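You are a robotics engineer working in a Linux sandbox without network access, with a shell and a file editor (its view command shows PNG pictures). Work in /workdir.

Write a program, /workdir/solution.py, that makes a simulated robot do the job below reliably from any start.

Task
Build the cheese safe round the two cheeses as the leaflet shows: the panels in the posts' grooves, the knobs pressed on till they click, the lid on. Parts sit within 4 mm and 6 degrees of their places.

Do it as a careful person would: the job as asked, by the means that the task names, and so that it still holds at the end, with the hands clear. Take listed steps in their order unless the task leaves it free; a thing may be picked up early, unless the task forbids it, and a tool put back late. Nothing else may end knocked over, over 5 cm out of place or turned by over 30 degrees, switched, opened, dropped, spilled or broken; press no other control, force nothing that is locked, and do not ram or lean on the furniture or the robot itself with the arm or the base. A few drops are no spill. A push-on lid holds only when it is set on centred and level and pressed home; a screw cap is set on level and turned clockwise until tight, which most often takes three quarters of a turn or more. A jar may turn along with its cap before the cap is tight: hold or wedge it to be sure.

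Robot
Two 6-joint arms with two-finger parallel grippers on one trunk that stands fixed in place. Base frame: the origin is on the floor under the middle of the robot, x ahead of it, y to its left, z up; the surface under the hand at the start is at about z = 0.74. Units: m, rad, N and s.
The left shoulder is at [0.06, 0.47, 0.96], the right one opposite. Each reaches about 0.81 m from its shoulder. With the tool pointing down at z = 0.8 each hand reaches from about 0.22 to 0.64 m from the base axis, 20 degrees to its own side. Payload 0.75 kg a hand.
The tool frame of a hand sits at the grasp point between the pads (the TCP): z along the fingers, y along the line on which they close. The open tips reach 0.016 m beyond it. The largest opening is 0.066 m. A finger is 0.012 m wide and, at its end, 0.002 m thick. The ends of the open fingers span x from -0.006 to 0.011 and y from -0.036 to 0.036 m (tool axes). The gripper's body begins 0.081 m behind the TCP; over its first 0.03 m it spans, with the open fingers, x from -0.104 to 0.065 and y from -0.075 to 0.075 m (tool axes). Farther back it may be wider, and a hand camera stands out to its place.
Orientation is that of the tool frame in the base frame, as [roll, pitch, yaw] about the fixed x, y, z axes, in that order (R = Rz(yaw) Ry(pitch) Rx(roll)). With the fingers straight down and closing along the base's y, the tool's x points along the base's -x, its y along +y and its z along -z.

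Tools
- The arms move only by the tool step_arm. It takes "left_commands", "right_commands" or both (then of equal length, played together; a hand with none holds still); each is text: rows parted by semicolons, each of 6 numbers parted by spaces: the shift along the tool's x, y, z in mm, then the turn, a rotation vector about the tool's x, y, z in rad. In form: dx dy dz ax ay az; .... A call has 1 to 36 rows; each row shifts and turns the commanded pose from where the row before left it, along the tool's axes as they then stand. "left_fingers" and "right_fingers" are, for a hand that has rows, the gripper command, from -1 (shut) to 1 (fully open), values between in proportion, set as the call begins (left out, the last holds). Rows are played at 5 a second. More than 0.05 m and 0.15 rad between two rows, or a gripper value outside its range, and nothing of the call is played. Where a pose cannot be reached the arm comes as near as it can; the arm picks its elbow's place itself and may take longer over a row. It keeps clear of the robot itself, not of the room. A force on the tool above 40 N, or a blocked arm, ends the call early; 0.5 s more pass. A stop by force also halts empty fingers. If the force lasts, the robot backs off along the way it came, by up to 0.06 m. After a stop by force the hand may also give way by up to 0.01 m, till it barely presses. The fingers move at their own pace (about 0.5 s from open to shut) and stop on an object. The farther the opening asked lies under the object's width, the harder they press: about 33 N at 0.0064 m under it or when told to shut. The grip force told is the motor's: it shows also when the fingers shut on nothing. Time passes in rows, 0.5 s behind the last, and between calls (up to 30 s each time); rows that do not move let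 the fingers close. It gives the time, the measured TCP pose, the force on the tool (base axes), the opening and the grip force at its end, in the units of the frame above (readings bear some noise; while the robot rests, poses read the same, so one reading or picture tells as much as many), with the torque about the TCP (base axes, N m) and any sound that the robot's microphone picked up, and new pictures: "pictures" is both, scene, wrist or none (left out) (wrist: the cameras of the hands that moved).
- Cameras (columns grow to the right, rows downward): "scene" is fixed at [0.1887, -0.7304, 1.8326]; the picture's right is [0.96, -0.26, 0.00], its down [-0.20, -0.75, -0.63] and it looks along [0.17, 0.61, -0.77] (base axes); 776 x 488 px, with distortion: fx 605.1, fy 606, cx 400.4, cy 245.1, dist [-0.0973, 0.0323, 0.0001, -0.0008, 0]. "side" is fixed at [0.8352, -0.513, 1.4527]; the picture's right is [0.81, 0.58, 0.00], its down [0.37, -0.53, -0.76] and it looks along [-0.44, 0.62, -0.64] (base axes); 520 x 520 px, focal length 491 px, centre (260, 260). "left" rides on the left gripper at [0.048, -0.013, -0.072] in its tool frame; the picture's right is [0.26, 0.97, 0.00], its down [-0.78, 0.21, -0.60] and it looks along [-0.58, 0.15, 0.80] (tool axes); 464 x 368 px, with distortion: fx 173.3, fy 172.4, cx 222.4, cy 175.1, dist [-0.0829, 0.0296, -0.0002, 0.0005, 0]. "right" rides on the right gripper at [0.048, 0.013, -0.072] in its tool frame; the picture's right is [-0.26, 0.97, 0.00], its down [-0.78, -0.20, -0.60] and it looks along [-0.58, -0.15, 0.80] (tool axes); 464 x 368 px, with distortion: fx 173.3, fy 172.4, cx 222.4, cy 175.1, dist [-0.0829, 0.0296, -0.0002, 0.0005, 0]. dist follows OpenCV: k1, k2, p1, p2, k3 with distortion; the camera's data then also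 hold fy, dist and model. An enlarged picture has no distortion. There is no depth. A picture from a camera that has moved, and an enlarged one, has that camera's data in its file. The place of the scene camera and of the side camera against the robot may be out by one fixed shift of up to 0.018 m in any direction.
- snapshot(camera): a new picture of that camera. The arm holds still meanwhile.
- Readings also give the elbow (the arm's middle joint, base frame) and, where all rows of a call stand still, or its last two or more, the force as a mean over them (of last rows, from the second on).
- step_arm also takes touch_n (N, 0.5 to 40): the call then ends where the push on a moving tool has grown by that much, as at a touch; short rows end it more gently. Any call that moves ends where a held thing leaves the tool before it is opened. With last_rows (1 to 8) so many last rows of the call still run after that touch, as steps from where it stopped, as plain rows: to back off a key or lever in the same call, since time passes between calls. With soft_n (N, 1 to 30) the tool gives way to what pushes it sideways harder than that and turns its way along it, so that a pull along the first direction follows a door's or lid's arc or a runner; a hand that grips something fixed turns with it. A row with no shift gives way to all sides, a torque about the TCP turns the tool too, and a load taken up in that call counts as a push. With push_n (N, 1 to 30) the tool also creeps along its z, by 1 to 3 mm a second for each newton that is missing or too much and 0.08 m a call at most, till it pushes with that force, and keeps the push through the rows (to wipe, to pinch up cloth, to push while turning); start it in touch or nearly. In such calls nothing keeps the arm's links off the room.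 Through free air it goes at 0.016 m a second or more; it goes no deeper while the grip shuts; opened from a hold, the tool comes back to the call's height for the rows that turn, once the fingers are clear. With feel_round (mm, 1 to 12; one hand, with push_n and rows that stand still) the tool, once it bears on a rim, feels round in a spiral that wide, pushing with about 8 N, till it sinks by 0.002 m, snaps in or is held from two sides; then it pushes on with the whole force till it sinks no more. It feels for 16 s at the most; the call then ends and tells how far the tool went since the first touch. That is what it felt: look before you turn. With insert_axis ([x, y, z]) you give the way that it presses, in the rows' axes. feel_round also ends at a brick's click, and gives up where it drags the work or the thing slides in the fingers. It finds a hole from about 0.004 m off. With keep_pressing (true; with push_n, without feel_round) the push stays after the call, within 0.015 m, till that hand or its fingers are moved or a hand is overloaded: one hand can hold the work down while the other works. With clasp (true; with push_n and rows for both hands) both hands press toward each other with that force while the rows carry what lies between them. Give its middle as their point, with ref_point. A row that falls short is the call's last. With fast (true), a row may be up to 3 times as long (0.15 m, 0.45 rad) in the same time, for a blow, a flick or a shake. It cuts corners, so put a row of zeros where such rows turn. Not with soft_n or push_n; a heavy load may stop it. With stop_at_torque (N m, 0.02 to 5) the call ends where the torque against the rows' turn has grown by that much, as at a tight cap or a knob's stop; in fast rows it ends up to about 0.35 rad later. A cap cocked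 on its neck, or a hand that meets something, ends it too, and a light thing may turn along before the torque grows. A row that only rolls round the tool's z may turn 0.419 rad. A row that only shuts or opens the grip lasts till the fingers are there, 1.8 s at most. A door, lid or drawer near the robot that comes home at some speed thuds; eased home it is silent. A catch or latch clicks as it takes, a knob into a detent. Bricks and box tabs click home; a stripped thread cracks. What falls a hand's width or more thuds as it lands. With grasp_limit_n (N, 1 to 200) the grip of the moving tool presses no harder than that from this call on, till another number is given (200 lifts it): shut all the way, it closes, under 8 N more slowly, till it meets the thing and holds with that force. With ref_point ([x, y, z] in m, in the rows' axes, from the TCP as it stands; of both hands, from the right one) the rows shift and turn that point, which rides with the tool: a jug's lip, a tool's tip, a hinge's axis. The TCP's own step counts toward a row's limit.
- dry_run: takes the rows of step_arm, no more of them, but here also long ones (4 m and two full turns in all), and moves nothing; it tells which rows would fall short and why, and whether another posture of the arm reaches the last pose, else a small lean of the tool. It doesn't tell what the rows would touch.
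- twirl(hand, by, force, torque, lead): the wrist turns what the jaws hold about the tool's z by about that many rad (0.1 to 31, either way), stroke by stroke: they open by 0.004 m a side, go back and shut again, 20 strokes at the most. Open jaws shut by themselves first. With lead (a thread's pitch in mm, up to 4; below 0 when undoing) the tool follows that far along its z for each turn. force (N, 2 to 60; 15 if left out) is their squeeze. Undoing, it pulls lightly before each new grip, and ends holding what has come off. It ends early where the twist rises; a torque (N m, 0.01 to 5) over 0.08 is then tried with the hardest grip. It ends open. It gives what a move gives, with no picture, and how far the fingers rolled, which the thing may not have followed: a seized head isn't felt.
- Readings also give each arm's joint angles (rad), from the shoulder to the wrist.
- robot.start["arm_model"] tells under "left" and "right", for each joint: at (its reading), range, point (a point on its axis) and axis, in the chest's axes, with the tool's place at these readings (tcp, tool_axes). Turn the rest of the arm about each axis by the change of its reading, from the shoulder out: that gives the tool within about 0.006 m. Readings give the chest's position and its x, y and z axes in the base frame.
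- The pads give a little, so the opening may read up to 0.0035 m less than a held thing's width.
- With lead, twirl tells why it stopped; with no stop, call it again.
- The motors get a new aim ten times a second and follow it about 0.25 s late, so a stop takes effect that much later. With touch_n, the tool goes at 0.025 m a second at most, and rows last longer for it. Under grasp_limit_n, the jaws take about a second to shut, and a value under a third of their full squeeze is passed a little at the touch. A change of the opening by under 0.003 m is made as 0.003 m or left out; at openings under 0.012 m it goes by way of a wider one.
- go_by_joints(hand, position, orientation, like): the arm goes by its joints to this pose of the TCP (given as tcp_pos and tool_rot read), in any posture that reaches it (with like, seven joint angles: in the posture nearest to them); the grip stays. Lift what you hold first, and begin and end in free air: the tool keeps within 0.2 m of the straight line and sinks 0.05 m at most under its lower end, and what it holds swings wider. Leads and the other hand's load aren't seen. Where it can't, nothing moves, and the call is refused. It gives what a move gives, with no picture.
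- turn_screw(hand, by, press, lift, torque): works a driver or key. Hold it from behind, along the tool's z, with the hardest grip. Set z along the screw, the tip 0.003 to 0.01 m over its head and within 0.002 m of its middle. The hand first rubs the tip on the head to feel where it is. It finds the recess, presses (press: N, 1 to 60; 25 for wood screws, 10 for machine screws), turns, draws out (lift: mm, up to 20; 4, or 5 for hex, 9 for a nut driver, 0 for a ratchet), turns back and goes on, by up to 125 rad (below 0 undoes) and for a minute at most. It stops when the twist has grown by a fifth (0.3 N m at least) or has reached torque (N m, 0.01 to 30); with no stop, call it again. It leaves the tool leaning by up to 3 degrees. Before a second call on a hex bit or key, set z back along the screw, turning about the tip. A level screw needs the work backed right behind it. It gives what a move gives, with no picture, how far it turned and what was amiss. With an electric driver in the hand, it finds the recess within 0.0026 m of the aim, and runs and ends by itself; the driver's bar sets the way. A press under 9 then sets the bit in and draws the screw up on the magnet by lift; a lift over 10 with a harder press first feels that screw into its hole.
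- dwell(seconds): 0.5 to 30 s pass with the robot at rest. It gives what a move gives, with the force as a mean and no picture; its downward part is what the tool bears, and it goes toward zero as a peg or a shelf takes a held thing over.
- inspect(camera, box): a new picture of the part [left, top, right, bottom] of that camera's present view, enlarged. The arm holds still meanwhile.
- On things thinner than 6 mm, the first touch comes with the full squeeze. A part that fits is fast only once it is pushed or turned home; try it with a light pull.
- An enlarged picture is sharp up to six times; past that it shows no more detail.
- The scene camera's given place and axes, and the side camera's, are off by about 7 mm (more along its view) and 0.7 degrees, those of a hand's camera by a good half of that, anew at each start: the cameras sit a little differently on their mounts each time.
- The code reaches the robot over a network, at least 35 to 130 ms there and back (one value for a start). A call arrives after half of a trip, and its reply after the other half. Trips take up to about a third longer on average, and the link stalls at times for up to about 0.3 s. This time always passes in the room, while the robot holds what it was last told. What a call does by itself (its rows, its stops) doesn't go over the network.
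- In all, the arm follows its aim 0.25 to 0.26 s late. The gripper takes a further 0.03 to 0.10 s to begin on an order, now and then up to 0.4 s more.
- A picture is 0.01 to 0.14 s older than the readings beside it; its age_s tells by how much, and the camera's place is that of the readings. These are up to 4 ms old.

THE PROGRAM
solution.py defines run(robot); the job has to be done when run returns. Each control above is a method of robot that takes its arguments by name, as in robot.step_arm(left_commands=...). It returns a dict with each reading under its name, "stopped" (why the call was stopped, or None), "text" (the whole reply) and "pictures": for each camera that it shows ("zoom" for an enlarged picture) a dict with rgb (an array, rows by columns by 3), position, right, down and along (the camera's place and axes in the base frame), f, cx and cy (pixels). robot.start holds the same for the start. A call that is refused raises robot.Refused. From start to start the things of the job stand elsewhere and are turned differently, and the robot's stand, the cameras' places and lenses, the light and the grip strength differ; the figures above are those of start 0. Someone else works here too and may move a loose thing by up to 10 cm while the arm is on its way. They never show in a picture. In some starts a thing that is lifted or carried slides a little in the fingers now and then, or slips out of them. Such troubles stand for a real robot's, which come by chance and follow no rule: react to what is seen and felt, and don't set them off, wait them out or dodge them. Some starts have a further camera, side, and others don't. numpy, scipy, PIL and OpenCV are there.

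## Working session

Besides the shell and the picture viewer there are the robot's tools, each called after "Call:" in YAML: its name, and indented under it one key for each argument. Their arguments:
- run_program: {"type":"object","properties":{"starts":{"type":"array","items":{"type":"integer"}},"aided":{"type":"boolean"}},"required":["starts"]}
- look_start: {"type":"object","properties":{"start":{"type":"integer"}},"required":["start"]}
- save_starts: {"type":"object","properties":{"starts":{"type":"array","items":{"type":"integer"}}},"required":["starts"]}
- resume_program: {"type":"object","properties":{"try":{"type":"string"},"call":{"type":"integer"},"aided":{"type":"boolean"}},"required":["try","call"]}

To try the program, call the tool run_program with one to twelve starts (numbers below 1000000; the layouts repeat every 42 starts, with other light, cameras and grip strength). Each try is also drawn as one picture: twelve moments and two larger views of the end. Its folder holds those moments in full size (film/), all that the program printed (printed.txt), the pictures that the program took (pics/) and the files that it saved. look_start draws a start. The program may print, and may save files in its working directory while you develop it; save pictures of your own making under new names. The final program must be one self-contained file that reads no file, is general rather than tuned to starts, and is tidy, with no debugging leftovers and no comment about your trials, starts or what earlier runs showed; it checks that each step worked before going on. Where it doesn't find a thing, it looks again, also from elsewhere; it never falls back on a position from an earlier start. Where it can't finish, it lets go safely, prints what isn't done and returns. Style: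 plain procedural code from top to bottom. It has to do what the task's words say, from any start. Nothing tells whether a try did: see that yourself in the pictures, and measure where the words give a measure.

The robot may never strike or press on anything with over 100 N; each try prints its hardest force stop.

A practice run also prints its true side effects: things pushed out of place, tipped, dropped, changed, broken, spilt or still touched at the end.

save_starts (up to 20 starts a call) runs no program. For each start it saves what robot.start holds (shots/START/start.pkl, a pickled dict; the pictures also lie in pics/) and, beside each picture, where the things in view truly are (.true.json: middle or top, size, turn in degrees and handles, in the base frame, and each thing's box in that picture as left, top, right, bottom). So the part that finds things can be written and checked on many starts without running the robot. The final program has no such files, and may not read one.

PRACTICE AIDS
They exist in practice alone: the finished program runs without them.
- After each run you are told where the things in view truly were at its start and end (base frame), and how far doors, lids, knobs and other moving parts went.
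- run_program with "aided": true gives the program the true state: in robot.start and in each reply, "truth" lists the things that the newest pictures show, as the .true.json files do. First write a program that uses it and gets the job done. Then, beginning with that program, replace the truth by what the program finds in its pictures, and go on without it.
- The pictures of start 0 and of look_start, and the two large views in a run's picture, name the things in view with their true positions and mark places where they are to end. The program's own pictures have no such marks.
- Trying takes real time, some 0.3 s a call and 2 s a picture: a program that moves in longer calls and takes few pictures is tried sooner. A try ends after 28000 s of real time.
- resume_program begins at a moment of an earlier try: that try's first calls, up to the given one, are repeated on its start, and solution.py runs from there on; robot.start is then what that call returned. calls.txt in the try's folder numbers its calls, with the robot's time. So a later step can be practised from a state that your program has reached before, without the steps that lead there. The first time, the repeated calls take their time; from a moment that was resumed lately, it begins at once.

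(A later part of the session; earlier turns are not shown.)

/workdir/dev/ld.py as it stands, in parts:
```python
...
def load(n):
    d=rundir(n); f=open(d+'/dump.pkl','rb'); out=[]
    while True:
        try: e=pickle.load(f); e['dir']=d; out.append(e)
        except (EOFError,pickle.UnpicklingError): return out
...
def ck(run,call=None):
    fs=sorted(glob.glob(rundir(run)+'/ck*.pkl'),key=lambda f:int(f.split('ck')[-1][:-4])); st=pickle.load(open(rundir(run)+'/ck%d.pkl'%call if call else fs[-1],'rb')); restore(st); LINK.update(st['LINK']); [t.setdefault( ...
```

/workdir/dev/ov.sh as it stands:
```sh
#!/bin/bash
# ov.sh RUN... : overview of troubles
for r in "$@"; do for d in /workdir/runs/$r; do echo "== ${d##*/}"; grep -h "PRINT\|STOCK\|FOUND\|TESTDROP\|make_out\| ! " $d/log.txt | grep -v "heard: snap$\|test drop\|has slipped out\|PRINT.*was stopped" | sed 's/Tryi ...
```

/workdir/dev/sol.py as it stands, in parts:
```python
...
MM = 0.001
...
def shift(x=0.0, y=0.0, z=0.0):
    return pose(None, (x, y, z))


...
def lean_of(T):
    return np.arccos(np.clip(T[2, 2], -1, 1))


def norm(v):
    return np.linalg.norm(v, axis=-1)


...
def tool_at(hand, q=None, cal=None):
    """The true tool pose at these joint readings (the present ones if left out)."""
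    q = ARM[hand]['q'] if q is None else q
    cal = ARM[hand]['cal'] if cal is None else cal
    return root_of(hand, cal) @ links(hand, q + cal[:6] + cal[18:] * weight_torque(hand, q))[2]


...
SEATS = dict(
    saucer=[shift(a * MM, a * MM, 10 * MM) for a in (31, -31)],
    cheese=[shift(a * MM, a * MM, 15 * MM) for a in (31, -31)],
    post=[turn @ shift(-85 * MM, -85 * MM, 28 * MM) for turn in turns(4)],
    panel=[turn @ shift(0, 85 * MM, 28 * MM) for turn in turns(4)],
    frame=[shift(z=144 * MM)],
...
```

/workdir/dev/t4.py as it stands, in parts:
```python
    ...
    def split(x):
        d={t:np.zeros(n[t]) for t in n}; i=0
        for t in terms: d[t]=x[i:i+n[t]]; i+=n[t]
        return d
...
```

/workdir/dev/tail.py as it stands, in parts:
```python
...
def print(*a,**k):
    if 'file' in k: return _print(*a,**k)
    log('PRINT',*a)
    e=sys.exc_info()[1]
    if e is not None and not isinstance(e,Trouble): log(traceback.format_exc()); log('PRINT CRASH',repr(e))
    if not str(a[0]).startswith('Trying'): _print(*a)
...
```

Call:
run_program:
  starts: [232,236,237,238,239,240,241,242,243,244]

```text
start 232: the program ran to its end; ended at 1983 s after 1519 calls; force stops 0; side effects: none; picture: runs/034_start232/film.png
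truly, at the start (base frame, m): cheese safe base middle [0.508, 0.039, 0.754], turned -88.0 degrees; grooved corner post middle [0.35, 0.37, 0.823], turned -99.0 degrees; grooved corner post middle [0.34, 0.315, 0.823], turned 171.0 degrees; grooved corner post middle [0.331, 0.259, 0.823], turned 171.0 degrees; grooved corner post middle [0.322, 0.204, 0.823], turned -9.0 degrees; gauze panel middle [0.332, -0.178, 0.802], turned -90.0 degrees; gauze panel middle [0.374, -0.178, 0.802], turned -90.0 degrees; gauze panel middle [0.416, -0.178, 0.802], turned -90.0 degrees; gauze panel middle [0.458, -0.178, 0.802], turned -90.0 degrees; small clay saucer middle [0.376, 0.558, 0.75], turned 51.0 degrees; small hard cheese middle [0.508, -0.32, 0.762], turned -179.0 degrees; small clay saucer middle [0.522, 0.523, 0.75], turned -52.0 degrees; small hard cheese middle [0.397, -0.349, 0.762], turned -137.0 degrees; top frame middle [0.526, 0.276, 0.746], turned 99.0 degrees; green safe lid middle [0.57, -0.165, 0.758], turned -86.0 degrees; red corner knob middle [0.491, 0.44, 0.751], turned 39.0 degrees
truly, at the end (base frame, m): cheese safe base middle [0.485, 0.293, 0.754], turned -100.0 degrees; grooved corner post middle [0.554, 0.195, 0.829], turned 80.0 degrees; grooved corner post middle [0.584, 0.362, 0.829], turned 170.0 degrees; grooved corner post middle [0.416, 0.392, 0.829], turned -100.0 degrees; grooved corner post middle [0.387, 0.225, 0.829], turned -10.0 degrees; gauze panel middle [0.57, 0.279, 0.825], turned -100.0 degrees; gauze panel middle [0.402, 0.309, 0.825], turned -100.0 degrees; gauze panel middle [0.47, 0.21, 0.825], turned -10.0 degrees; gauze panel middle [0.5, 0.377, 0.825], turned -10.0 degrees; small clay saucer middle [0.461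, 0.329, 0.76], turned -27.0 degrees; small hard cheese middle [0.513, 0.258, 0.777], turned 80.0 degrees; small clay saucer middle [0.512, 0.257, 0.76], turned -171.0 degrees; small hard cheese middle [0.462, 0.33, 0.777], turned 82.0 degrees; top frame middle [0.486, 0.293, 0.89], turned 80.0 degrees; green safe lid middle [0.485, 0.294, 0.907], turned -100.0 degrees; red corner knob middle [0.554, 0.195, 0.907], turned 179.0 degrees
The cheese safe is built.

start 236: the program ran to its end; ended at 1791 s after 1330 calls; force stops 0; side effects: none; picture: runs/034_start236/film.png
truly, at the start (base frame, m): cheese safe base middle [0.49, 0.15, 0.754], turned -90.0 degrees; grooved corner post middle [0.336, 0.452, 0.823], turned -96.0 degrees; grooved corner post middle [0.33, 0.396, 0.823], turned 174.0 degrees; grooved corner post middle [0.324, 0.341, 0.823], turned 174.0 degrees; grooved corner post middle [0.318, 0.285, 0.823], turned -6.0 degrees; gauze panel middle [0.323, -0.082, 0.802], turned -85.0 degrees; gauze panel middle [0.365, -0.079, 0.802], turned -85.0 degrees; gauze panel middle [0.406, -0.075, 0.802], turned -85.0 degrees; gauze panel middle [0.448, -0.071, 0.802], turned -85.0 degrees; small clay saucer middle [0.354, 0.619, 0.75], turned 175.0 degrees; small hard cheese middle [0.39, -0.238, 0.762], turned 45.0 degrees; small clay saucer middle [0.502, 0.648, 0.75], turned -175.0 degrees; small hard cheese middle [0.486, -0.29, 0.762], turned 44.0 degrees; top frame middle [0.524, 0.437, 0.746], turned 93.0 degrees; green safe lid middle [0.575, -0.06, 0.758], turned -98.0 degrees; red corner knob middle [0.492, 0.296, 0.751], turned 78.0 degrees
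truly, at the end (base frame, m): cheese safe base middle [0.469, 0.343, 0.754], turned -96.0 degrees; grooved corner post middle [0.562, 0.419, 0.829], turned 175.0 degrees; grooved corner post middle [0.545, 0.25, 0.829], turned 84.0 degrees; grooved corner post middle [0.393, 0.437, 0.829], turned -96.0 degrees; grooved corner post middle [0.376, 0.268, 0.829], turned -7.0 degrees; gauze panel middle [0.478, 0.427, 0.825], turned -6.0 degrees; gauze panel middle [0.46, 0.258, 0.825], turned -6.0 degrees; gauze panel middle [0.554, 0.334, 0.825], turned -96.0 degrees; gauze panel middle [0.385, 0.353, 0.825], turned -96.0 degrees; small clay saucer middle [0.443, 0.377, 0.76], turned 138.0 degrees; small hard cheese middle [0.495, 0.31, 0.777], turned 68.0 degrees; small clay saucer middle [0.494, 0.309, 0.76], turned 107.0 degrees; small hard cheese middle [0.444, 0.378, 0.777], turned 50.0 degrees; top frame middle [0.469, 0.343, 0.89], turned 84.0 degrees; green safe lid middle [0.47, 0.344, 0.907], turned -96.0 degrees; red corner knob middle [0.376, 0.268, 0.907], turned 113.0 degrees
The cheese safe is built.

start 237: the program ran to its end; ended at 1885 s after 1523 calls; force stops 0; side effects: none; picture: runs/034_start237/film.png
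truly, at the start (base frame, m): cheese safe base middle [0.501, 0.012, 0.754], turned -98.0 degrees; grooved corner post middle [0.345, 0.319, 0.823], turned -90.0 degrees; grooved corner post middle [0.345, 0.263, 0.823], turned 180.0 degrees; grooved corner post middle [0.345, 0.207, 0.823], turned 180.0 degrees; grooved corner post middle [0.345, 0.151, 0.823], turned 0.0 degrees; gauze panel middle [0.307, -0.214, 0.802], turned -88.0 degrees; gauze panel middle [0.349, -0.213, 0.802], turned -88.0 degrees; gauze panel middle [0.391, -0.212, 0.802], turned -88.0 degrees; gauze panel middle [0.433, -0.21, 0.802], turned -88.0 degrees; small clay saucer middle [0.376, 0.402, 0.75], turned -6.0 degrees; small hard cheese middle [0.346, -0.386, 0.762], turned 133.0 degrees; small clay saucer middle [0.58, 0.496, 0.75], turned -79.0 degrees; small hard cheese middle [0.451, -0.423, 0.762], turned 39.0 degrees; top frame middle [0.55, 0.281, 0.746], turned -80.0 degrees; green safe lid middle [0.585, -0.339, 0.758], turned 0.0 degrees; red corner knob middle [0.287, 0.316, 0.751], turned 93.0 degrees
truly, at the end (base frame, m): cheese safe base middle [0.491, 0.233, 0.754], turned -90.0 degrees; grooved corner post middle [0.577, 0.148, 0.829], turned 90.0 degrees; grooved corner post middle [0.576, 0.318, 0.829], turned -180.0 degrees; grooved corner post middle [0.406, 0.317, 0.829], turned -90.0 degrees; grooved corner post middle [0.407, 0.147, 0.829], turned 0.0 degrees; gauze panel middle [0.576, 0.233, 0.825], turned 90.0 degrees; gauze panel middle [0.407, 0.232, 0.825], turned -90.0 degrees; gauze panel middle [0.491, 0.147, 0.825], turned 0.0 degrees; gauze panel middle [0.491, 0.317, 0.825], turned 0.0 degrees; small clay saucer middle [0.459, 0.263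, 0.76], turned -59.0 degrees; small hard cheese middle [0.524, 0.202, 0.777], turned -107.0 degrees; small clay saucer middle [0.521, 0.201, 0.76], turned -170.0 degrees; small hard cheese middle [0.461, 0.264, 0.777], turned 129.0 degrees; top frame middle [0.492, 0.232, 0.89], turned -90.0 degrees; green safe lid middle [0.492, 0.232, 0.907], turned 0.0 degrees; red corner knob middle [0.577, 0.148, 0.907], turned 4.0 degrees
The cheese safe is built.

start 238: the program ran to its end; ended at 1780 s after 1486 calls; force stops 0; side effects: none; picture: runs/034_start238/film.png
truly, at the start (base frame, m): cheese safe base middle [0.482, 0.043, 0.754], turned -94.0 degrees; grooved corner post middle [0.34, 0.361, 0.823], turned -88.0 degrees; grooved corner post middle [0.343, 0.305, 0.823], turned -178.0 degrees; grooved corner post middle [0.345, 0.249, 0.823], turned -178.0 degrees; grooved corner post middle [0.347, 0.193, 0.823], turned 2.0 degrees; gauze panel middle [0.339, -0.217, 0.802], turned -91.0 degrees; gauze panel middle [0.381, -0.217, 0.802], turned -91.0 degrees; gauze panel middle [0.423, -0.218, 0.802], turned -91.0 degrees; gauze panel middle [0.465, -0.218, 0.802], turned -91.0 degrees; small clay saucer middle [0.324, 0.454, 0.75], turned -120.0 degrees; small hard cheese middle [0.417, -0.425, 0.762], turned -176.0 degrees; small clay saucer middle [0.446, 0.483, 0.75], turned -55.0 degrees; small hard cheese middle [0.601, -0.369, 0.762], turned 49.0 degrees; top frame middle [0.537, 0.292, 0.746], turned -72.0 degrees; green safe lid middle [0.605, -0.191, 0.758], turned -4.0 degrees; red corner knob middle [0.313, 0.097, 0.751], turned -94.0 degrees
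truly, at the end (base frame, m): cheese safe base middle [0.493, 0.263, 0.754], turned -88.0 degrees; grooved corner post middle [0.581, 0.181, 0.829], turned 93.0 degrees; grooved corner post middle [0.575, 0.351, 0.829], turned -178.0 degrees; grooved corner post middle [0.405, 0.344, 0.829], turned -88.0 degrees; grooved corner post middle [0.411, 0.175, 0.829], turned 1.0 degrees; gauze panel middle [0.578, 0.266, 0.825], turned 92.0 degrees; gauze panel middle [0.409, 0.26, 0.825], turned -88.0 degrees; gauze panel middle [0.496, 0.177, 0.825], turned 2.0 degrees; gauze panel middle [0.49, 0.347, 0.825], turned 2.0 degrees; small clay saucer middle [0.462, 0.293, 0.76], turned 113.0 degrees; small hard cheese middle [0.463, 0.293, 0.777], turned -82.0 degrees; small clay saucer middle [0.524, 0.233, 0.76], turned -27.0 degrees; small hard cheese middle [0.524, 0.233, 0.777], turned 139.0 degrees; top frame middle [0.494, 0.262, 0.89], turned 2.0 degrees; green safe lid middle [0.494, 0.262, 0.907], turned 2.0 degrees; red corner knob middle [0.575, 0.35, 0.907], turned -52.0 degrees
The cheese safe is built.

start 239: the program ran to its end; ended at 1979 s after 1568 calls; force stops 0; side effects: none; picture: runs/034_start239/film.png
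truly, at the start (base frame, m): cheese safe base middle [0.538, 0.048, 0.754], turned -93.0 degrees; grooved corner post middle [0.378, 0.363, 0.823], turned -96.0 degrees; grooved corner post middle [0.373, 0.308, 0.823], turned 174.0 degrees; grooved corner post middle [0.367, 0.252, 0.823], turned 174.0 degrees; grooved corner post middle [0.362, 0.196, 0.823], turned -6.0 degrees; gauze panel middle [0.315, -0.232, 0.802], turned -81.0 degrees; gauze panel middle [0.357, -0.226, 0.802], turned -81.0 degrees; gauze panel middle [0.398, -0.22, 0.802], turned -81.0 degrees; gauze panel middle [0.44, -0.214, 0.802], turned -81.0 degrees; small clay saucer middle [0.443, 0.504, 0.75], turned -102.0 degrees; small hard cheese middle [0.323, -0.438, 0.762], turned -97.0 degrees; small clay saucer middle [0.561, 0.473, 0.75], turned 91.0 degrees; small hard cheese middle [0.449, -0.402, 0.762], turned 148.0 degrees; top frame middle [0.574, 0.294, 0.746], turned -90.0 degrees; green safe lid middle [0.574, -0.189, 0.758], turned -173.0 degrees; red corner knob middle [0.32, 0.105, 0.751], turned 85.0 degrees
truly, at the end (base frame, m): cheese safe base middle [0.51, 0.223, 0.754], turned -93.0 degrees; grooved corner post middle [0.599, 0.305, 0.829], turned 177.0 degrees; grooved corner post middle [0.591, 0.135, 0.829], turned 87.0 degrees; grooved corner post middle [0.429, 0.313, 0.829], turned -93.0 degrees; grooved corner post middle [0.421, 0.143, 0.829], turned -3.0 degrees; gauze panel middle [0.514, 0.309, 0.825], turned 177.0 degrees; gauze panel middle [0.595, 0.22, 0.825], turned 87.0 degrees; gauze panel middle [0.506, 0.139, 0.825], turned -3.0 degrees; gauze panel middle [0.426, 0.228, 0.825], turned -93.0 degrees; small clay saucer middle [0.479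, 0.255, 0.76], turned 169.0 degrees; small hard cheese middle [0.54, 0.191, 0.777], turned -8.0 degrees; small clay saucer middle [0.538, 0.19, 0.76], turned -1.0 degrees; small hard cheese middle [0.48, 0.255, 0.777], turned -125.0 degrees; top frame middle [0.511, 0.223, 0.89], turned -93.0 degrees; green safe lid middle [0.51, 0.222, 0.907], turned 178.0 degrees; red corner knob middle [0.429, 0.312, 0.907], turned 156.0 degrees
The cheese safe is built.

start 240: the program ran to its end; ended at 1871 s after 1480 calls; force stops 0; side effects: none; picture: runs/034_start240/film.png
truly, at the start (base frame, m): cheese safe base middle [0.47, 0.14, 0.754], turned -89.0 degrees; grooved corner post middle [0.323, 0.514, 0.823], turned -80.0 degrees; grooved corner post middle [0.332, 0.459, 0.823], turned -170.0 degrees; grooved corner post middle [0.342, 0.403, 0.823], turned -170.0 degrees; grooved corner post middle [0.351, 0.348, 0.823], turned 10.0 degrees; gauze panel middle [0.337, -0.073, 0.802], turned -88.0 degrees; gauze panel middle [0.379, -0.071, 0.802], turned -88.0 degrees; gauze panel middle [0.421, -0.07, 0.802], turned -88.0 degrees; gauze panel middle [0.463, -0.068, 0.802], turned -88.0 degrees; small clay saucer middle [0.403, 0.692, 0.75], turned 123.0 degrees; small hard cheese middle [0.338, -0.285, 0.762], turned -83.0 degrees; small clay saucer middle [0.538, 0.629, 0.75], turned -144.0 degrees; small hard cheese middle [0.477, -0.235, 0.762], turned -148.0 degrees; top frame middle [0.622, 0.413, 0.746], turned 95.0 degrees; green safe lid middle [0.625, -0.051, 0.758], turned -89.0 degrees; red corner knob middle [0.348, 0.286, 0.751], turned 6.0 degrees
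truly, at the end (base frame, m): cheese safe base middle [0.49, 0.408, 0.754], turned -80.0 degrees; grooved corner post middle [0.559, 0.506, 0.829], turned -170.0 degrees; grooved corner post middle [0.587, 0.339, 0.829], turned 100.0 degrees; grooved corner post middle [0.392, 0.477, 0.829], turned -80.0 degrees; grooved corner post middle [0.42, 0.31, 0.829], turned 10.0 degrees; gauze panel middle [0.475, 0.491, 0.825], turned 10.0 degrees; gauze panel middle [0.503, 0.324, 0.825], turned 10.0 degrees; gauze panel middle [0.573, 0.423, 0.825], turned -80.0 degrees; gauze panel middle [0.406, 0.394, 0.825], turned -80.0 degrees; small hard cheese middle [0.525, 0.382, 0.777], turned 17.0 degrees; small clay saucer middle [0.524, 0.383, 0.76], turned 173.0 degrees; top frame middle [0.49, 0.408, 0.89], turned -170.0 degrees; green safe lid middle [0.49, 0.407, 0.907], turned -81.0 degrees; red corner knob middle [0.587, 0.339, 0.907], turned -54.0 degrees; red corner knob middle [0.392, 0.477, 0.907], turned -14.0 degrees; red corner knob middle [0.558, 0.506, 0.907], turned 91.0 degrees
The cheese safe is built.

start 241: the program ran to its end; ended at 1956 s after 1600 calls; force stops 0; side effects: none; picture: runs/034_start241/film.png
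truly, at the start (base frame, m): cheese safe base middle [0.428, 0.08, 0.754], turned -93.0 degrees; grooved corner post middle [0.326, 0.423, 0.823], turned -89.0 degrees; grooved corner post middle [0.327, 0.367, 0.823], turned -179.0 degrees; grooved corner post middle [0.328, 0.311, 0.823], turned -179.0 degrees; grooved corner post middle [0.329, 0.255, 0.823], turned 1.0 degrees; gauze panel middle [0.283, -0.159, 0.802], turned -93.0 degrees; gauze panel middle [0.325, -0.162, 0.802], turned -93.0 degrees; gauze panel middle [0.367, -0.164, 0.802], turned -93.0 degrees; gauze panel middle [0.409, -0.166, 0.802], turned -93.0 degrees; small clay saucer middle [0.337, 0.601, 0.75], turned -147.0 degrees; small hard cheese middle [0.523, -0.282, 0.762], turned -177.0 degrees; small clay saucer middle [0.577, 0.581, 0.75], turned 36.0 degrees; small hard cheese middle [0.302, -0.332, 0.762], turned -72.0 degrees; top frame middle [0.52, 0.365, 0.746], turned -86.0 degrees; green safe lid middle [0.53, -0.128, 0.758], turned -90.0 degrees; red corner knob middle [0.293, 0.118, 0.751], turned -101.0 degrees
truly, at the end (base frame, m): cheese safe base middle [0.473, 0.347, 0.754], turned -90.0 degrees; grooved corner post middle [0.389, 0.262, 0.829], turned 0.0 degrees; grooved corner post middle [0.558, 0.433, 0.829], turned -180.0 degrees; grooved corner post middle [0.388, 0.432, 0.829], turned -90.0 degrees; grooved corner post middle [0.558, 0.263, 0.829], turned 90.0 degrees; gauze panel middle [0.474, 0.262, 0.825], turned 0.0 degrees; gauze panel middle [0.388, 0.347, 0.825], turned -90.0 degrees; gauze panel middle [0.558, 0.348, 0.825], turned -90.0 degrees; gauze panel middle [0.472, 0.433, 0.825], turned 0.0 degrees; small clay saucer middle [0.503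, 0.316, 0.76], turned -14.0 degrees; small hard cheese middle [0.504, 0.315, 0.777], turned -102.0 degrees; top frame middle [0.473, 0.347, 0.89], turned -90.0 degrees; green safe lid middle [0.473, 0.347, 0.907], turned -90.0 degrees; red corner knob middle [0.558, 0.433, 0.907], turned -40.0 degrees; red corner knob middle [0.389, 0.262, 0.907], turned 177.0 degrees; red corner knob middle [0.558, 0.263, 0.907], turned 29.0 degrees
The cheese safe is built.

start 242: the program ran to its end; ended at 1827 s after 1423 calls; force stops 0; side effects: none; picture: runs/034_start242/film.png
truly, at the start (base frame, m): cheese safe base middle [0.473, 0.152, 0.754], turned -88.0 degrees; grooved corner post middle [0.37, 0.519, 0.823], turned -91.0 degrees; grooved corner post middle [0.369, 0.463, 0.823], turned 179.0 degrees; grooved corner post middle [0.368, 0.407, 0.823], turned 179.0 degrees; grooved corner post middle [0.367, 0.351, 0.823], turned -1.0 degrees; gauze panel middle [0.351, -0.061, 0.802], turned -92.0 degrees; gauze panel middle [0.393, -0.062, 0.802], turned -92.0 degrees; gauze panel middle [0.435, -0.064, 0.802], turned -92.0 degrees; gauze panel middle [0.477, -0.065, 0.802], turned -92.0 degrees; small clay saucer middle [0.393, 0.707, 0.75], turned -104.0 degrees; small hard cheese middle [0.364, -0.206, 0.762], turned -14.0 degrees; small clay saucer middle [0.496, 0.583, 0.75], turned -65.0 degrees; small hard cheese middle [0.378, -0.332, 0.762], turned -74.0 degrees; top frame middle [0.556, 0.391, 0.746], turned -99.0 degrees; green safe lid middle [0.648, -0.197, 0.758], turned 5.0 degrees; red corner knob middle [0.306, 0.395, 0.751], turned 61.0 degrees
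truly, at the end (base frame, m): cheese safe base middle [0.512, 0.336, 0.754], turned -89.0 degrees; grooved corner post middle [0.595, 0.423, 0.829], turned -178.0 degrees; grooved corner post middle [0.599, 0.253, 0.829], turned 91.0 degrees; grooved corner post middle [0.425, 0.418, 0.829], turned -89.0 degrees; grooved corner post middle [0.429, 0.248, 0.829], turned 1.0 degrees; gauze panel middle [0.509, 0.42, 0.825], turned 1.0 degrees; gauze panel middle [0.514, 0.25, 0.825], turned 1.0 degrees; gauze panel middle [0.428, 0.333, 0.825], turned -89.0 degrees; gauze panel middle [0.598, 0.337, 0.825], turned -89.0 degrees; small hard cheese middle [0.545, 0.304, 0.777], turned -21.0 degrees; small clay saucer middle [0.542, 0.305, 0.76], turned -113.0 degrees; small hard cheese middle [0.481, 0.367, 0.777], turned 77.0 degrees; top frame middle [0.512, 0.335, 0.89], turned -89.0 degrees; green safe lid middle [0.512, 0.335, 0.907], turned 91.0 degrees; red corner knob middle [0.595, 0.423, 0.907], turned -159.0 degrees; red corner knob middle [0.425, 0.418, 0.907], turned -89.0 degrees
The cheese safe is built.

start 243: the program ran to its end; ended at 1859 s after 1466 calls; force stops 0; side effects: none; picture: runs/034_start243/film.png
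truly, at the start (base frame, m): cheese safe base middle [0.44, 0.1, 0.754], turned -90.0 degrees; grooved corner post middle [0.288, 0.384, 0.823], turned -88.0 degrees; grooved corner post middle [0.291, 0.328, 0.823], turned -178.0 degrees; grooved corner post middle [0.293, 0.272, 0.823], turned -178.0 degrees; grooved corner post middle [0.295, 0.216, 0.823], turned 2.0 degrees; gauze panel middle [0.282, -0.128, 0.802], turned -90.0 degrees; gauze panel middle [0.324, -0.128, 0.802], turned -90.0 degrees; gauze panel middle [0.366, -0.128, 0.802], turned -90.0 degrees; gauze panel middle [0.408, -0.128, 0.802], turned -90.0 degrees; small clay saucer middle [0.283, 0.501, 0.75], turned -87.0 degrees; small hard cheese middle [0.325, -0.308, 0.762], turned 99.0 degrees; small clay saucer middle [0.324, 0.614, 0.75], turned -93.0 degrees; small hard cheese middle [0.542, -0.187, 0.762], turned 32.0 degrees; top frame middle [0.502, 0.348, 0.746], turned -90.0 degrees; green safe lid middle [0.696, -0.191, 0.758], turned -4.0 degrees; red corner knob middle [0.313, 0.119, 0.751], turned 91.0 degrees
truly, at the end (base frame, m): cheese safe base middle [0.452, 0.261, 0.754], turned -88.0 degrees; grooved corner post middle [0.37, 0.173, 0.829], turned 2.0 degrees; grooved corner post middle [0.533, 0.349, 0.829], turned -178.0 degrees; grooved corner post middle [0.363, 0.343, 0.829], turned -88.0 degrees; grooved corner post middle [0.54, 0.179, 0.829], turned 92.0 degrees; gauze panel middle [0.449, 0.347, 0.825], turned 2.0 degrees; gauze panel middle [0.455, 0.176, 0.825], turned 2.0 degrees; gauze panel middle [0.536, 0.264, 0.825], turned -88.0 degrees; gauze panel middle [0.367, 0.257, 0.825], turned -88.0 degrees; small clay saucer middle [0.419, 0.291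, 0.76], turned -118.0 degrees; small hard cheese middle [0.487, 0.232, 0.777], turned 170.0 degrees; small clay saucer middle [0.484, 0.232, 0.76], turned -121.0 degrees; small hard cheese middle [0.419, 0.291, 0.777], turned 82.0 degrees; top frame middle [0.452, 0.261, 0.89], turned -88.0 degrees; green safe lid middle [0.452, 0.262, 0.907], turned 2.0 degrees; red corner knob middle [0.37, 0.173, 0.907], turned 84.0 degrees
The cheese safe is built.

start 244: the program ran to its end; ended at 1739 s after 1415 calls; force stops 0; side effects: none; picture: runs/034_start244/film.png
truly, at the start (base frame, m): cheese safe base middle [0.48, 0.156, 0.754], turned -91.0 degrees; grooved corner post middle [0.345, 0.469, 0.823], turned -90.0 degrees; grooved corner post middle [0.345, 0.413, 0.823], turned 180.0 degrees; grooved corner post middle [0.345, 0.357, 0.823], turned 180.0 degrees; grooved corner post middle [0.345, 0.301, 0.823], turned 0.0 degrees; gauze panel middle [0.328, -0.093, 0.802], turned -96.0 degrees; gauze panel middle [0.369, -0.097, 0.802], turned -96.0 degrees; gauze panel middle [0.411, -0.101, 0.802], turned -96.0 degrees; gauze panel middle [0.453, -0.106, 0.802], turned -96.0 degrees; small clay saucer middle [0.412, 0.585, 0.75], turned 76.0 degrees; small hard cheese middle [0.364, -0.348, 0.762], turned -60.0 degrees; small clay saucer middle [0.594, 0.598, 0.75], turned -14.0 degrees; small hard cheese middle [0.498, -0.305, 0.762], turned -141.0 degrees; top frame middle [0.558, 0.382, 0.746], turned 88.0 degrees; green safe lid middle [0.612, -0.095, 0.758], turned -110.0 degrees; red corner knob middle [0.341, 0.176, 0.751], turned -104.0 degrees
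truly, at the end (base frame, m): cheese safe base middle [0.49, 0.343, 0.754], turned -90.0 degrees; grooved corner post middle [0.575, 0.428, 0.829], turned -179.0 degrees; grooved corner post middle [0.576, 0.258, 0.829], turned 90.0 degrees; grooved corner post middle [0.405, 0.428, 0.829], turned -89.0 degrees; grooved corner post middle [0.406, 0.258, 0.829], turned 0.0 degrees; gauze panel middle [0.49, 0.428, 0.825], turned 0.0 degrees; gauze panel middle [0.49, 0.257, 0.825], turned 0.0 degrees; gauze panel middle [0.576, 0.343, 0.825], turned -90.0 degrees; gauze panel middle [0.405, 0.343, 0.825], turned -90.0 degrees; small hard cheese middle [0.523, 0.314, 0.777], turned -47.0 degrees; small clay saucer middle [0.521, 0.312, 0.76], turned -64.0 degrees; small hard cheese middle [0.459, 0.373, 0.777], turned -90.0 degrees; top frame middle [0.49, 0.343, 0.89], turned 90.0 degrees; green safe lid middle [0.49, 0.344, 0.907], turned -90.0 degrees; red corner knob middle [0.575, 0.428, 0.907], turned -23.0 degrees; red corner knob middle [0.576, 0.258, 0.907], turned -65.0 degrees
The cheese safe is built.
```

```bash
cd /workdir && W=130 N=9 bash dev/ov.sh '034_*' | grep -v "make_out\|is built"; for d in runs/034_*; do echo ${d##*start} $(grep "seated cheese\|seated saucer" $d/log.txt | sed 's/.*seated \(.\)[a-z]* \[ */\1 /' | awk '{printf "%s(%s,%s) ",$1,$2,$3}') $(grep -c "no sight s" $d/log.txt); done; cat runs/034_start243/printed.txt; grep -c . dev/o69.txt; grep FAIL dev/o69.txt | cut -c1-500
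```

```text
== 034_start232
 306 475 PRINT the saucer does not sit right.
1096 1471 PRINT the panel does not go into its place.
== 034_start236
 506 790 STOCK moved [('cheese', array([403.7, 58.1, 740.3]))]
 506 790 PRINT the cheese has moved.
== 034_start237
 187 309 PRINT the saucer has moved.
 495 692 ! step_arm stopped in row 10 (left hand): the held thing left the tool
 523 732 FOUND cheese [395.1 34.4 762.7] lean 1 askew False on None TRUE None
== 034_start238
 500 689 PRINT the cheese does not sit right.
1214 1482 STOCK moved [('knob', array([334.2, 88.2, 739.4]))]
1214 1482 PRINT the knob has moved.
== 034_start239
== 034_start240
1389 1756 STOCK moved [('lid', array([ 624.6, -149.4, 738.1]))]
1389 1756 PRINT the lid has moved.
== 034_start241
 189 326 PRINT the saucer has moved.
 211 342 ! step_arm stopped in row 8 (left hand): the held thing left the tool
 239 384 FOUND saucer [326.6 682.1 750.1] lean 0 askew False on None TRUE None
1177 1481 ! step_arm stopped in row 7 (left hand): the held thing left the tool
1205 1521 FOUND frame [472.7 309.3 905. ] lean 9 askew True on None TRUE None
== 034_start242
1336 1715 STOCK moved [('lid', array([ 652.4, -290.9, 739.2]))]
1336 1715 PRINT the lid has moved.
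== 034_start243
== 034_start244
 423 616 STOCK moved [('cheese', array([ 453.1, -300.2, 740.5]))]
 423 616 PRINT the cheese has moved.
232 s(-0.3,-1.6) s(-0.4,0.7) s(-0.5,-0.3) s(-0.3,0.3) c(-0.7,0.8) c(0.,0.8) 14
236 s(0.4,-1.7) s(1.1,-1.8) s(-0.4,-2.7) s(1.,0.1) c(2.1,0.2) c(-0.9,0.1) 11
237 s(-0.8,-1.1) s(-1.5,-0.4) s(-0.2,-1.7) s(-1.2,-1.1) c(-0.3,-0.5) c(0.7,-0.2) 1
238 s(-0.7,0.6) s(-0.1,-0.3) s(-1.5,1.5) s(-0.8,-0.9) c(0.7,-2.4) c(-1.,1.9) 0
239 s(-0.4,-1.) s(0.7,-1.1) s(0.1,-2.4) s(0.2,-1.6) c(-1.9,0.6) c(0.2,-0.2) 0
240 s(-0.8,-0.2) s(1.1,-2.1) s(-1.8,-1.2) s(0.5,-0.5) c(-0.9,-1.) c(-0.7,0.6) 0
241 s(0.2,0.5) s(-0.3,1.3) s(-1.8,-1.6) s(-0.3,0.6) c(-0.8,-1.6) c(-0.1,-1.6) 0
242 s(-0.4,-0.9) s(-1.2,0.5) s(-1.5,-2.) s(-0.2,0.1) c(1.3,-2.1) c(-1.2,0.5) 0
243 s(-0.,0.7) s(-1.2,0.5) s(-1.1,0.4) s(-1.8,-0.) c(-0.6,0.4) c(1.,-2.3) 0
244 s(-0.5,0.5) s(-0.1,0.7) s(-1.6,-0.8) s(0.5,0.2) c(-0.9,0.3) c(0.9,1.2) 0
The cheese safe is built.
21
```

```bash
cd /workdir/dev && cat > t77.py <<'EOF'
# cheese placing: where aimed, where the hand had it on letting go, where measured (world xy, mm from the nominal seat)
from ld import *
for d in sorted(sum([glob.glob('/workdir/runs/'+a) for a in sys.argv[1:]],[])):
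    run=d.split('/')[-1]; D=load(run); ck(run); S=[e for e in D if e['tag']=='step']; TH={e['pic']['id']:e for e in D if e['tag']=='pic' and e['pic']}
    for i,e in enumerate(D):
        if e['tag']=='fit' and e['items'][0][0]=='cheese' and list(e['spread'])==[3*MM]*3+[0.05]*3:
            b=[x for x in D[:i] if x['tag']=='fit' and x['items'][0][0]=='base'][-1]; B=b['res']['motion']@b['items'][0][1]
            C=e['res']['motion']@e['items'][0][1]; seat=min((T for T in SEATS['cheese']),key=lambda T:norm((B@T-C)[:3,3]))
            st=[x for x in S if x['call']<e['call'] and x['hand']==e['gauge']]; k=max(k for k,x in enumerate(st) if x['w']<0.05); last=st[k]
            g=[x for x in D if x['tag']=='fit' and x['items'][0][0]=='cheese' and x['call']<last['call']][-1]; b0=[x for x in D if x['tag']=='fit' and x['items'][0][0]=='base' and x['call']<last['call']][-1]; B0=b0['res']['motion']@b0['items'][0][1]
            h=e['gauge']; grip=inv(tool_at(h,g['pics'][0]['q']))@g['res']['motion']@g['items'][0][1]; P=tool_at(h,last['q'])@grip
            sa=min((t['pose'] for t in TH[g['pics'][0]['id']]['things'] if t['kind']=='saucer'),key=lambda T:norm((T-C)[:3,3])); Bs=TH[g['pics'][0]['id']]['things'][0]['pose']
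            f=lambda v:'(%4.1f %4.1f %4.1f)'%tuple(v*1000)
            print(run[-3:],e['call'],'saucer',f((sa-Bs@seat)[:3,3]),'held',f((P-B0@seat)[:3,3]),'lean %2.0f'%(1000*lean_of(P)),'spring',f((tool_at(h,st[k+1]['q'])-tool_at(h,last['q']))[:3,3]),'seen',f((C-B@seat)[:3,3]),'mid',f(((C-B@seat)@shift(z=.022))[:3,3]),'m%.2f'%e['res']['match'])
EOF
python t77.py '034_*'
```

```text
232 431 saucer (-0.4  0.4 -5.0) held ( 1.2  0.1  0.8) lean 11 spring (-1.0  0.6 -2.1) seen ( 0.9  0.0  2.9) mid ( 0.5  0.5  2.8) m0.84
232 513 saucer ( 0.4  0.1 -5.0) held ( 0.8  0.1  0.9) lean  4 spring (-0.9 -1.1 -1.9) seen ( 1.0 -0.1  2.4) mid ( 1.2  0.0  2.4) m0.84
236 464 saucer ( 0.9 -0.5 -5.0) held ( 2.0 -0.2  3.0) lean  5 spring ( 0.2 -0.0  0.0) seen ( 2.5  0.1  2.8) mid ( 2.3  0.1  2.8) m0.80
236 545 saucer (-2.7 -0.2 -5.0) held (-1.3  0.4  0.5) lean  3 spring (-0.2  0.5 -0.1) seen (-2.2 -0.4  1.8) mid (-2.4  0.2  1.8) m0.74
237 433 saucer (-1.6  0.2 -5.0) held (-0.4  0.0  1.7) lean  5 spring ( 0.8  0.4 -0.6) seen (-0.3 -0.2  1.5) mid ( 0.0  0.3  1.5) m0.83
237 568 saucer (-1.7  0.2 -5.0) held ( 0.4 -0.2  1.4) lean  4 spring (-1.0 -0.6 -0.8) seen (-0.5 -0.5  2.0) mid (-0.1 -0.1  2.0) m0.81
238 413 saucer (-0.2  1.2 -5.0) held ( 2.0  0.7  1.4) lean  7 spring (-1.1  0.6 -3.1) seen ( 2.3  1.5  1.2) mid ( 2.0  1.0  1.2) m0.82
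238 500 saucer (-2.1  0.5 -5.0) held ( 1.3 -1.4  1.6) lean  5 spring ( 0.9  0.1 -0.3) seen ( 1.4 -2.4  2.1) mid ( 1.5 -1.9  2.1) m0.83
238 548 saucer (-2.1  0.5 -5.0) held (-2.3  0.9  1.7) lean  3 spring (-0.7  0.2 -2.6) seen (-2.9 -0.9  2.0) mid (-2.8 -0.1  2.0) m0.79
239 515 saucer (-1.7 -0.2 -5.0) held (-1.2 -0.1  0.7) lean  3 spring ( 0.0  0.0  0.0) seen (-1.5 -1.9  1.5) mid (-1.5 -1.0  1.4) m0.84
239 606 saucer (-2.4 -0.0 -5.0) held ( 0.4 -0.1  1.1) lean  2 spring (-1.0  0.5  0.3) seen (-1.0  0.2  1.9) mid (-0.6  0.1  1.9) m0.84
240 510 saucer ( 0.5 -0.5 -5.0) held (-0.4 -0.1  1.5) lean  2 spring (-0.0  0.0 -0.1) seen (-0.6 -1.2  1.6) mid (-0.6 -0.6  1.5) m0.79
240 595 saucer (-2.1  0.3 -5.0) held (-0.5 -0.4  1.8) lean  5 spring (-2.0  1.2 -5.7) seen (-1.5 -0.6  2.1) mid (-1.3 -0.7  2.1) m0.79
241 558 saucer ( 0.7  0.1 -5.0) held (-0.0 -1.0  0.7) lean  1 spring (-0.6  0.3 -1.9) seen ( 0.5 -1.7  1.4) mid ( 0.1 -1.1  1.4) m0.85
241 647 saucer (-2.4  0.3 -5.0) held (-1.3 -0.6  1.3) lean  1 spring ( 0.3 -0.2 -2.1) seen (-2.0 -1.2  2.2) mid (-1.8 -0.9  2.2) m0.84
242 443 saucer (-2.4 -0.2 -5.0) held (-0.2 -0.9  1.2) lean  6 spring (-0.2  0.4 -2.9) seen (-0.2 -2.4  2.0) mid (-0.2 -1.3  2.0) m0.86
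242 529 saucer ( 0.2  0.1 -5.0) held ( 0.7  0.5  0.6) lean  2 spring (-0.7 -0.2 -1.6) seen ( 0.9 -0.9  1.3) mid ( 0.6 -0.0  1.3) m0.84
243 497 saucer (-1.6  0.8 -5.0) held (-0.5  0.3  1.5) lean  2 spring (-0.9  0.3 -2.7) seen (-1.5  0.2  2.0) mid (-1.5  0.2  2.0) m0.82
243 584 saucer (-0.7  0.9 -5.0) held ( 2.2  0.5  1.0) lean  8 spring (-0.6  0.6 -1.7) seen ( 2.1  0.6  2.3) mid ( 2.0  0.9  2.3) m0.79
244 416 saucer ( 0.0 -0.5 -5.0) held (-0.6 -0.3  1.2) lean  6 spring (-0.2 -0.7 -0.2) seen (-0.8 -0.8  1.5) mid (-0.6 -0.6  1.5) m0.81
244 516 saucer (-1.7  0.7 -5.0) held ( 0.4  2.4  1.7) lean  3 spring (-0.0  0.0 -0.1) seen (-0.2  1.7  2.2) mid (-0.2  2.0  2.2) m0.81
```

```bash
cd /workdir; grep -c . dev/o69.txt; grep FAIL dev/o69.txt; wc -l dev/src/*; df -h . | tail -1
```

```text
21
    30 dev/src/00_head.py
    65 dev/src/10_geometry.py
   200 dev/src/20_shapes.py
   119 dev/src/30_arm.py
   220 dev/src/40_vision.py
    93 dev/src/45_search.py
   197 dev/src/50_motion.py
   182 dev/src/60_calibrate.py
   210 dev/src/65_things.py
   383 dev/src/70_plan.py
   111 dev/src/75_measure.py
   309 dev/src/80_skills.py
   192 dev/src/85_recover.py
   152 dev/src/87_right.py
   247 dev/src/90_job.py
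    48 dev/src/95_run.py
  2758 total
/dev/vda        252G   26G   56G  32% /
```

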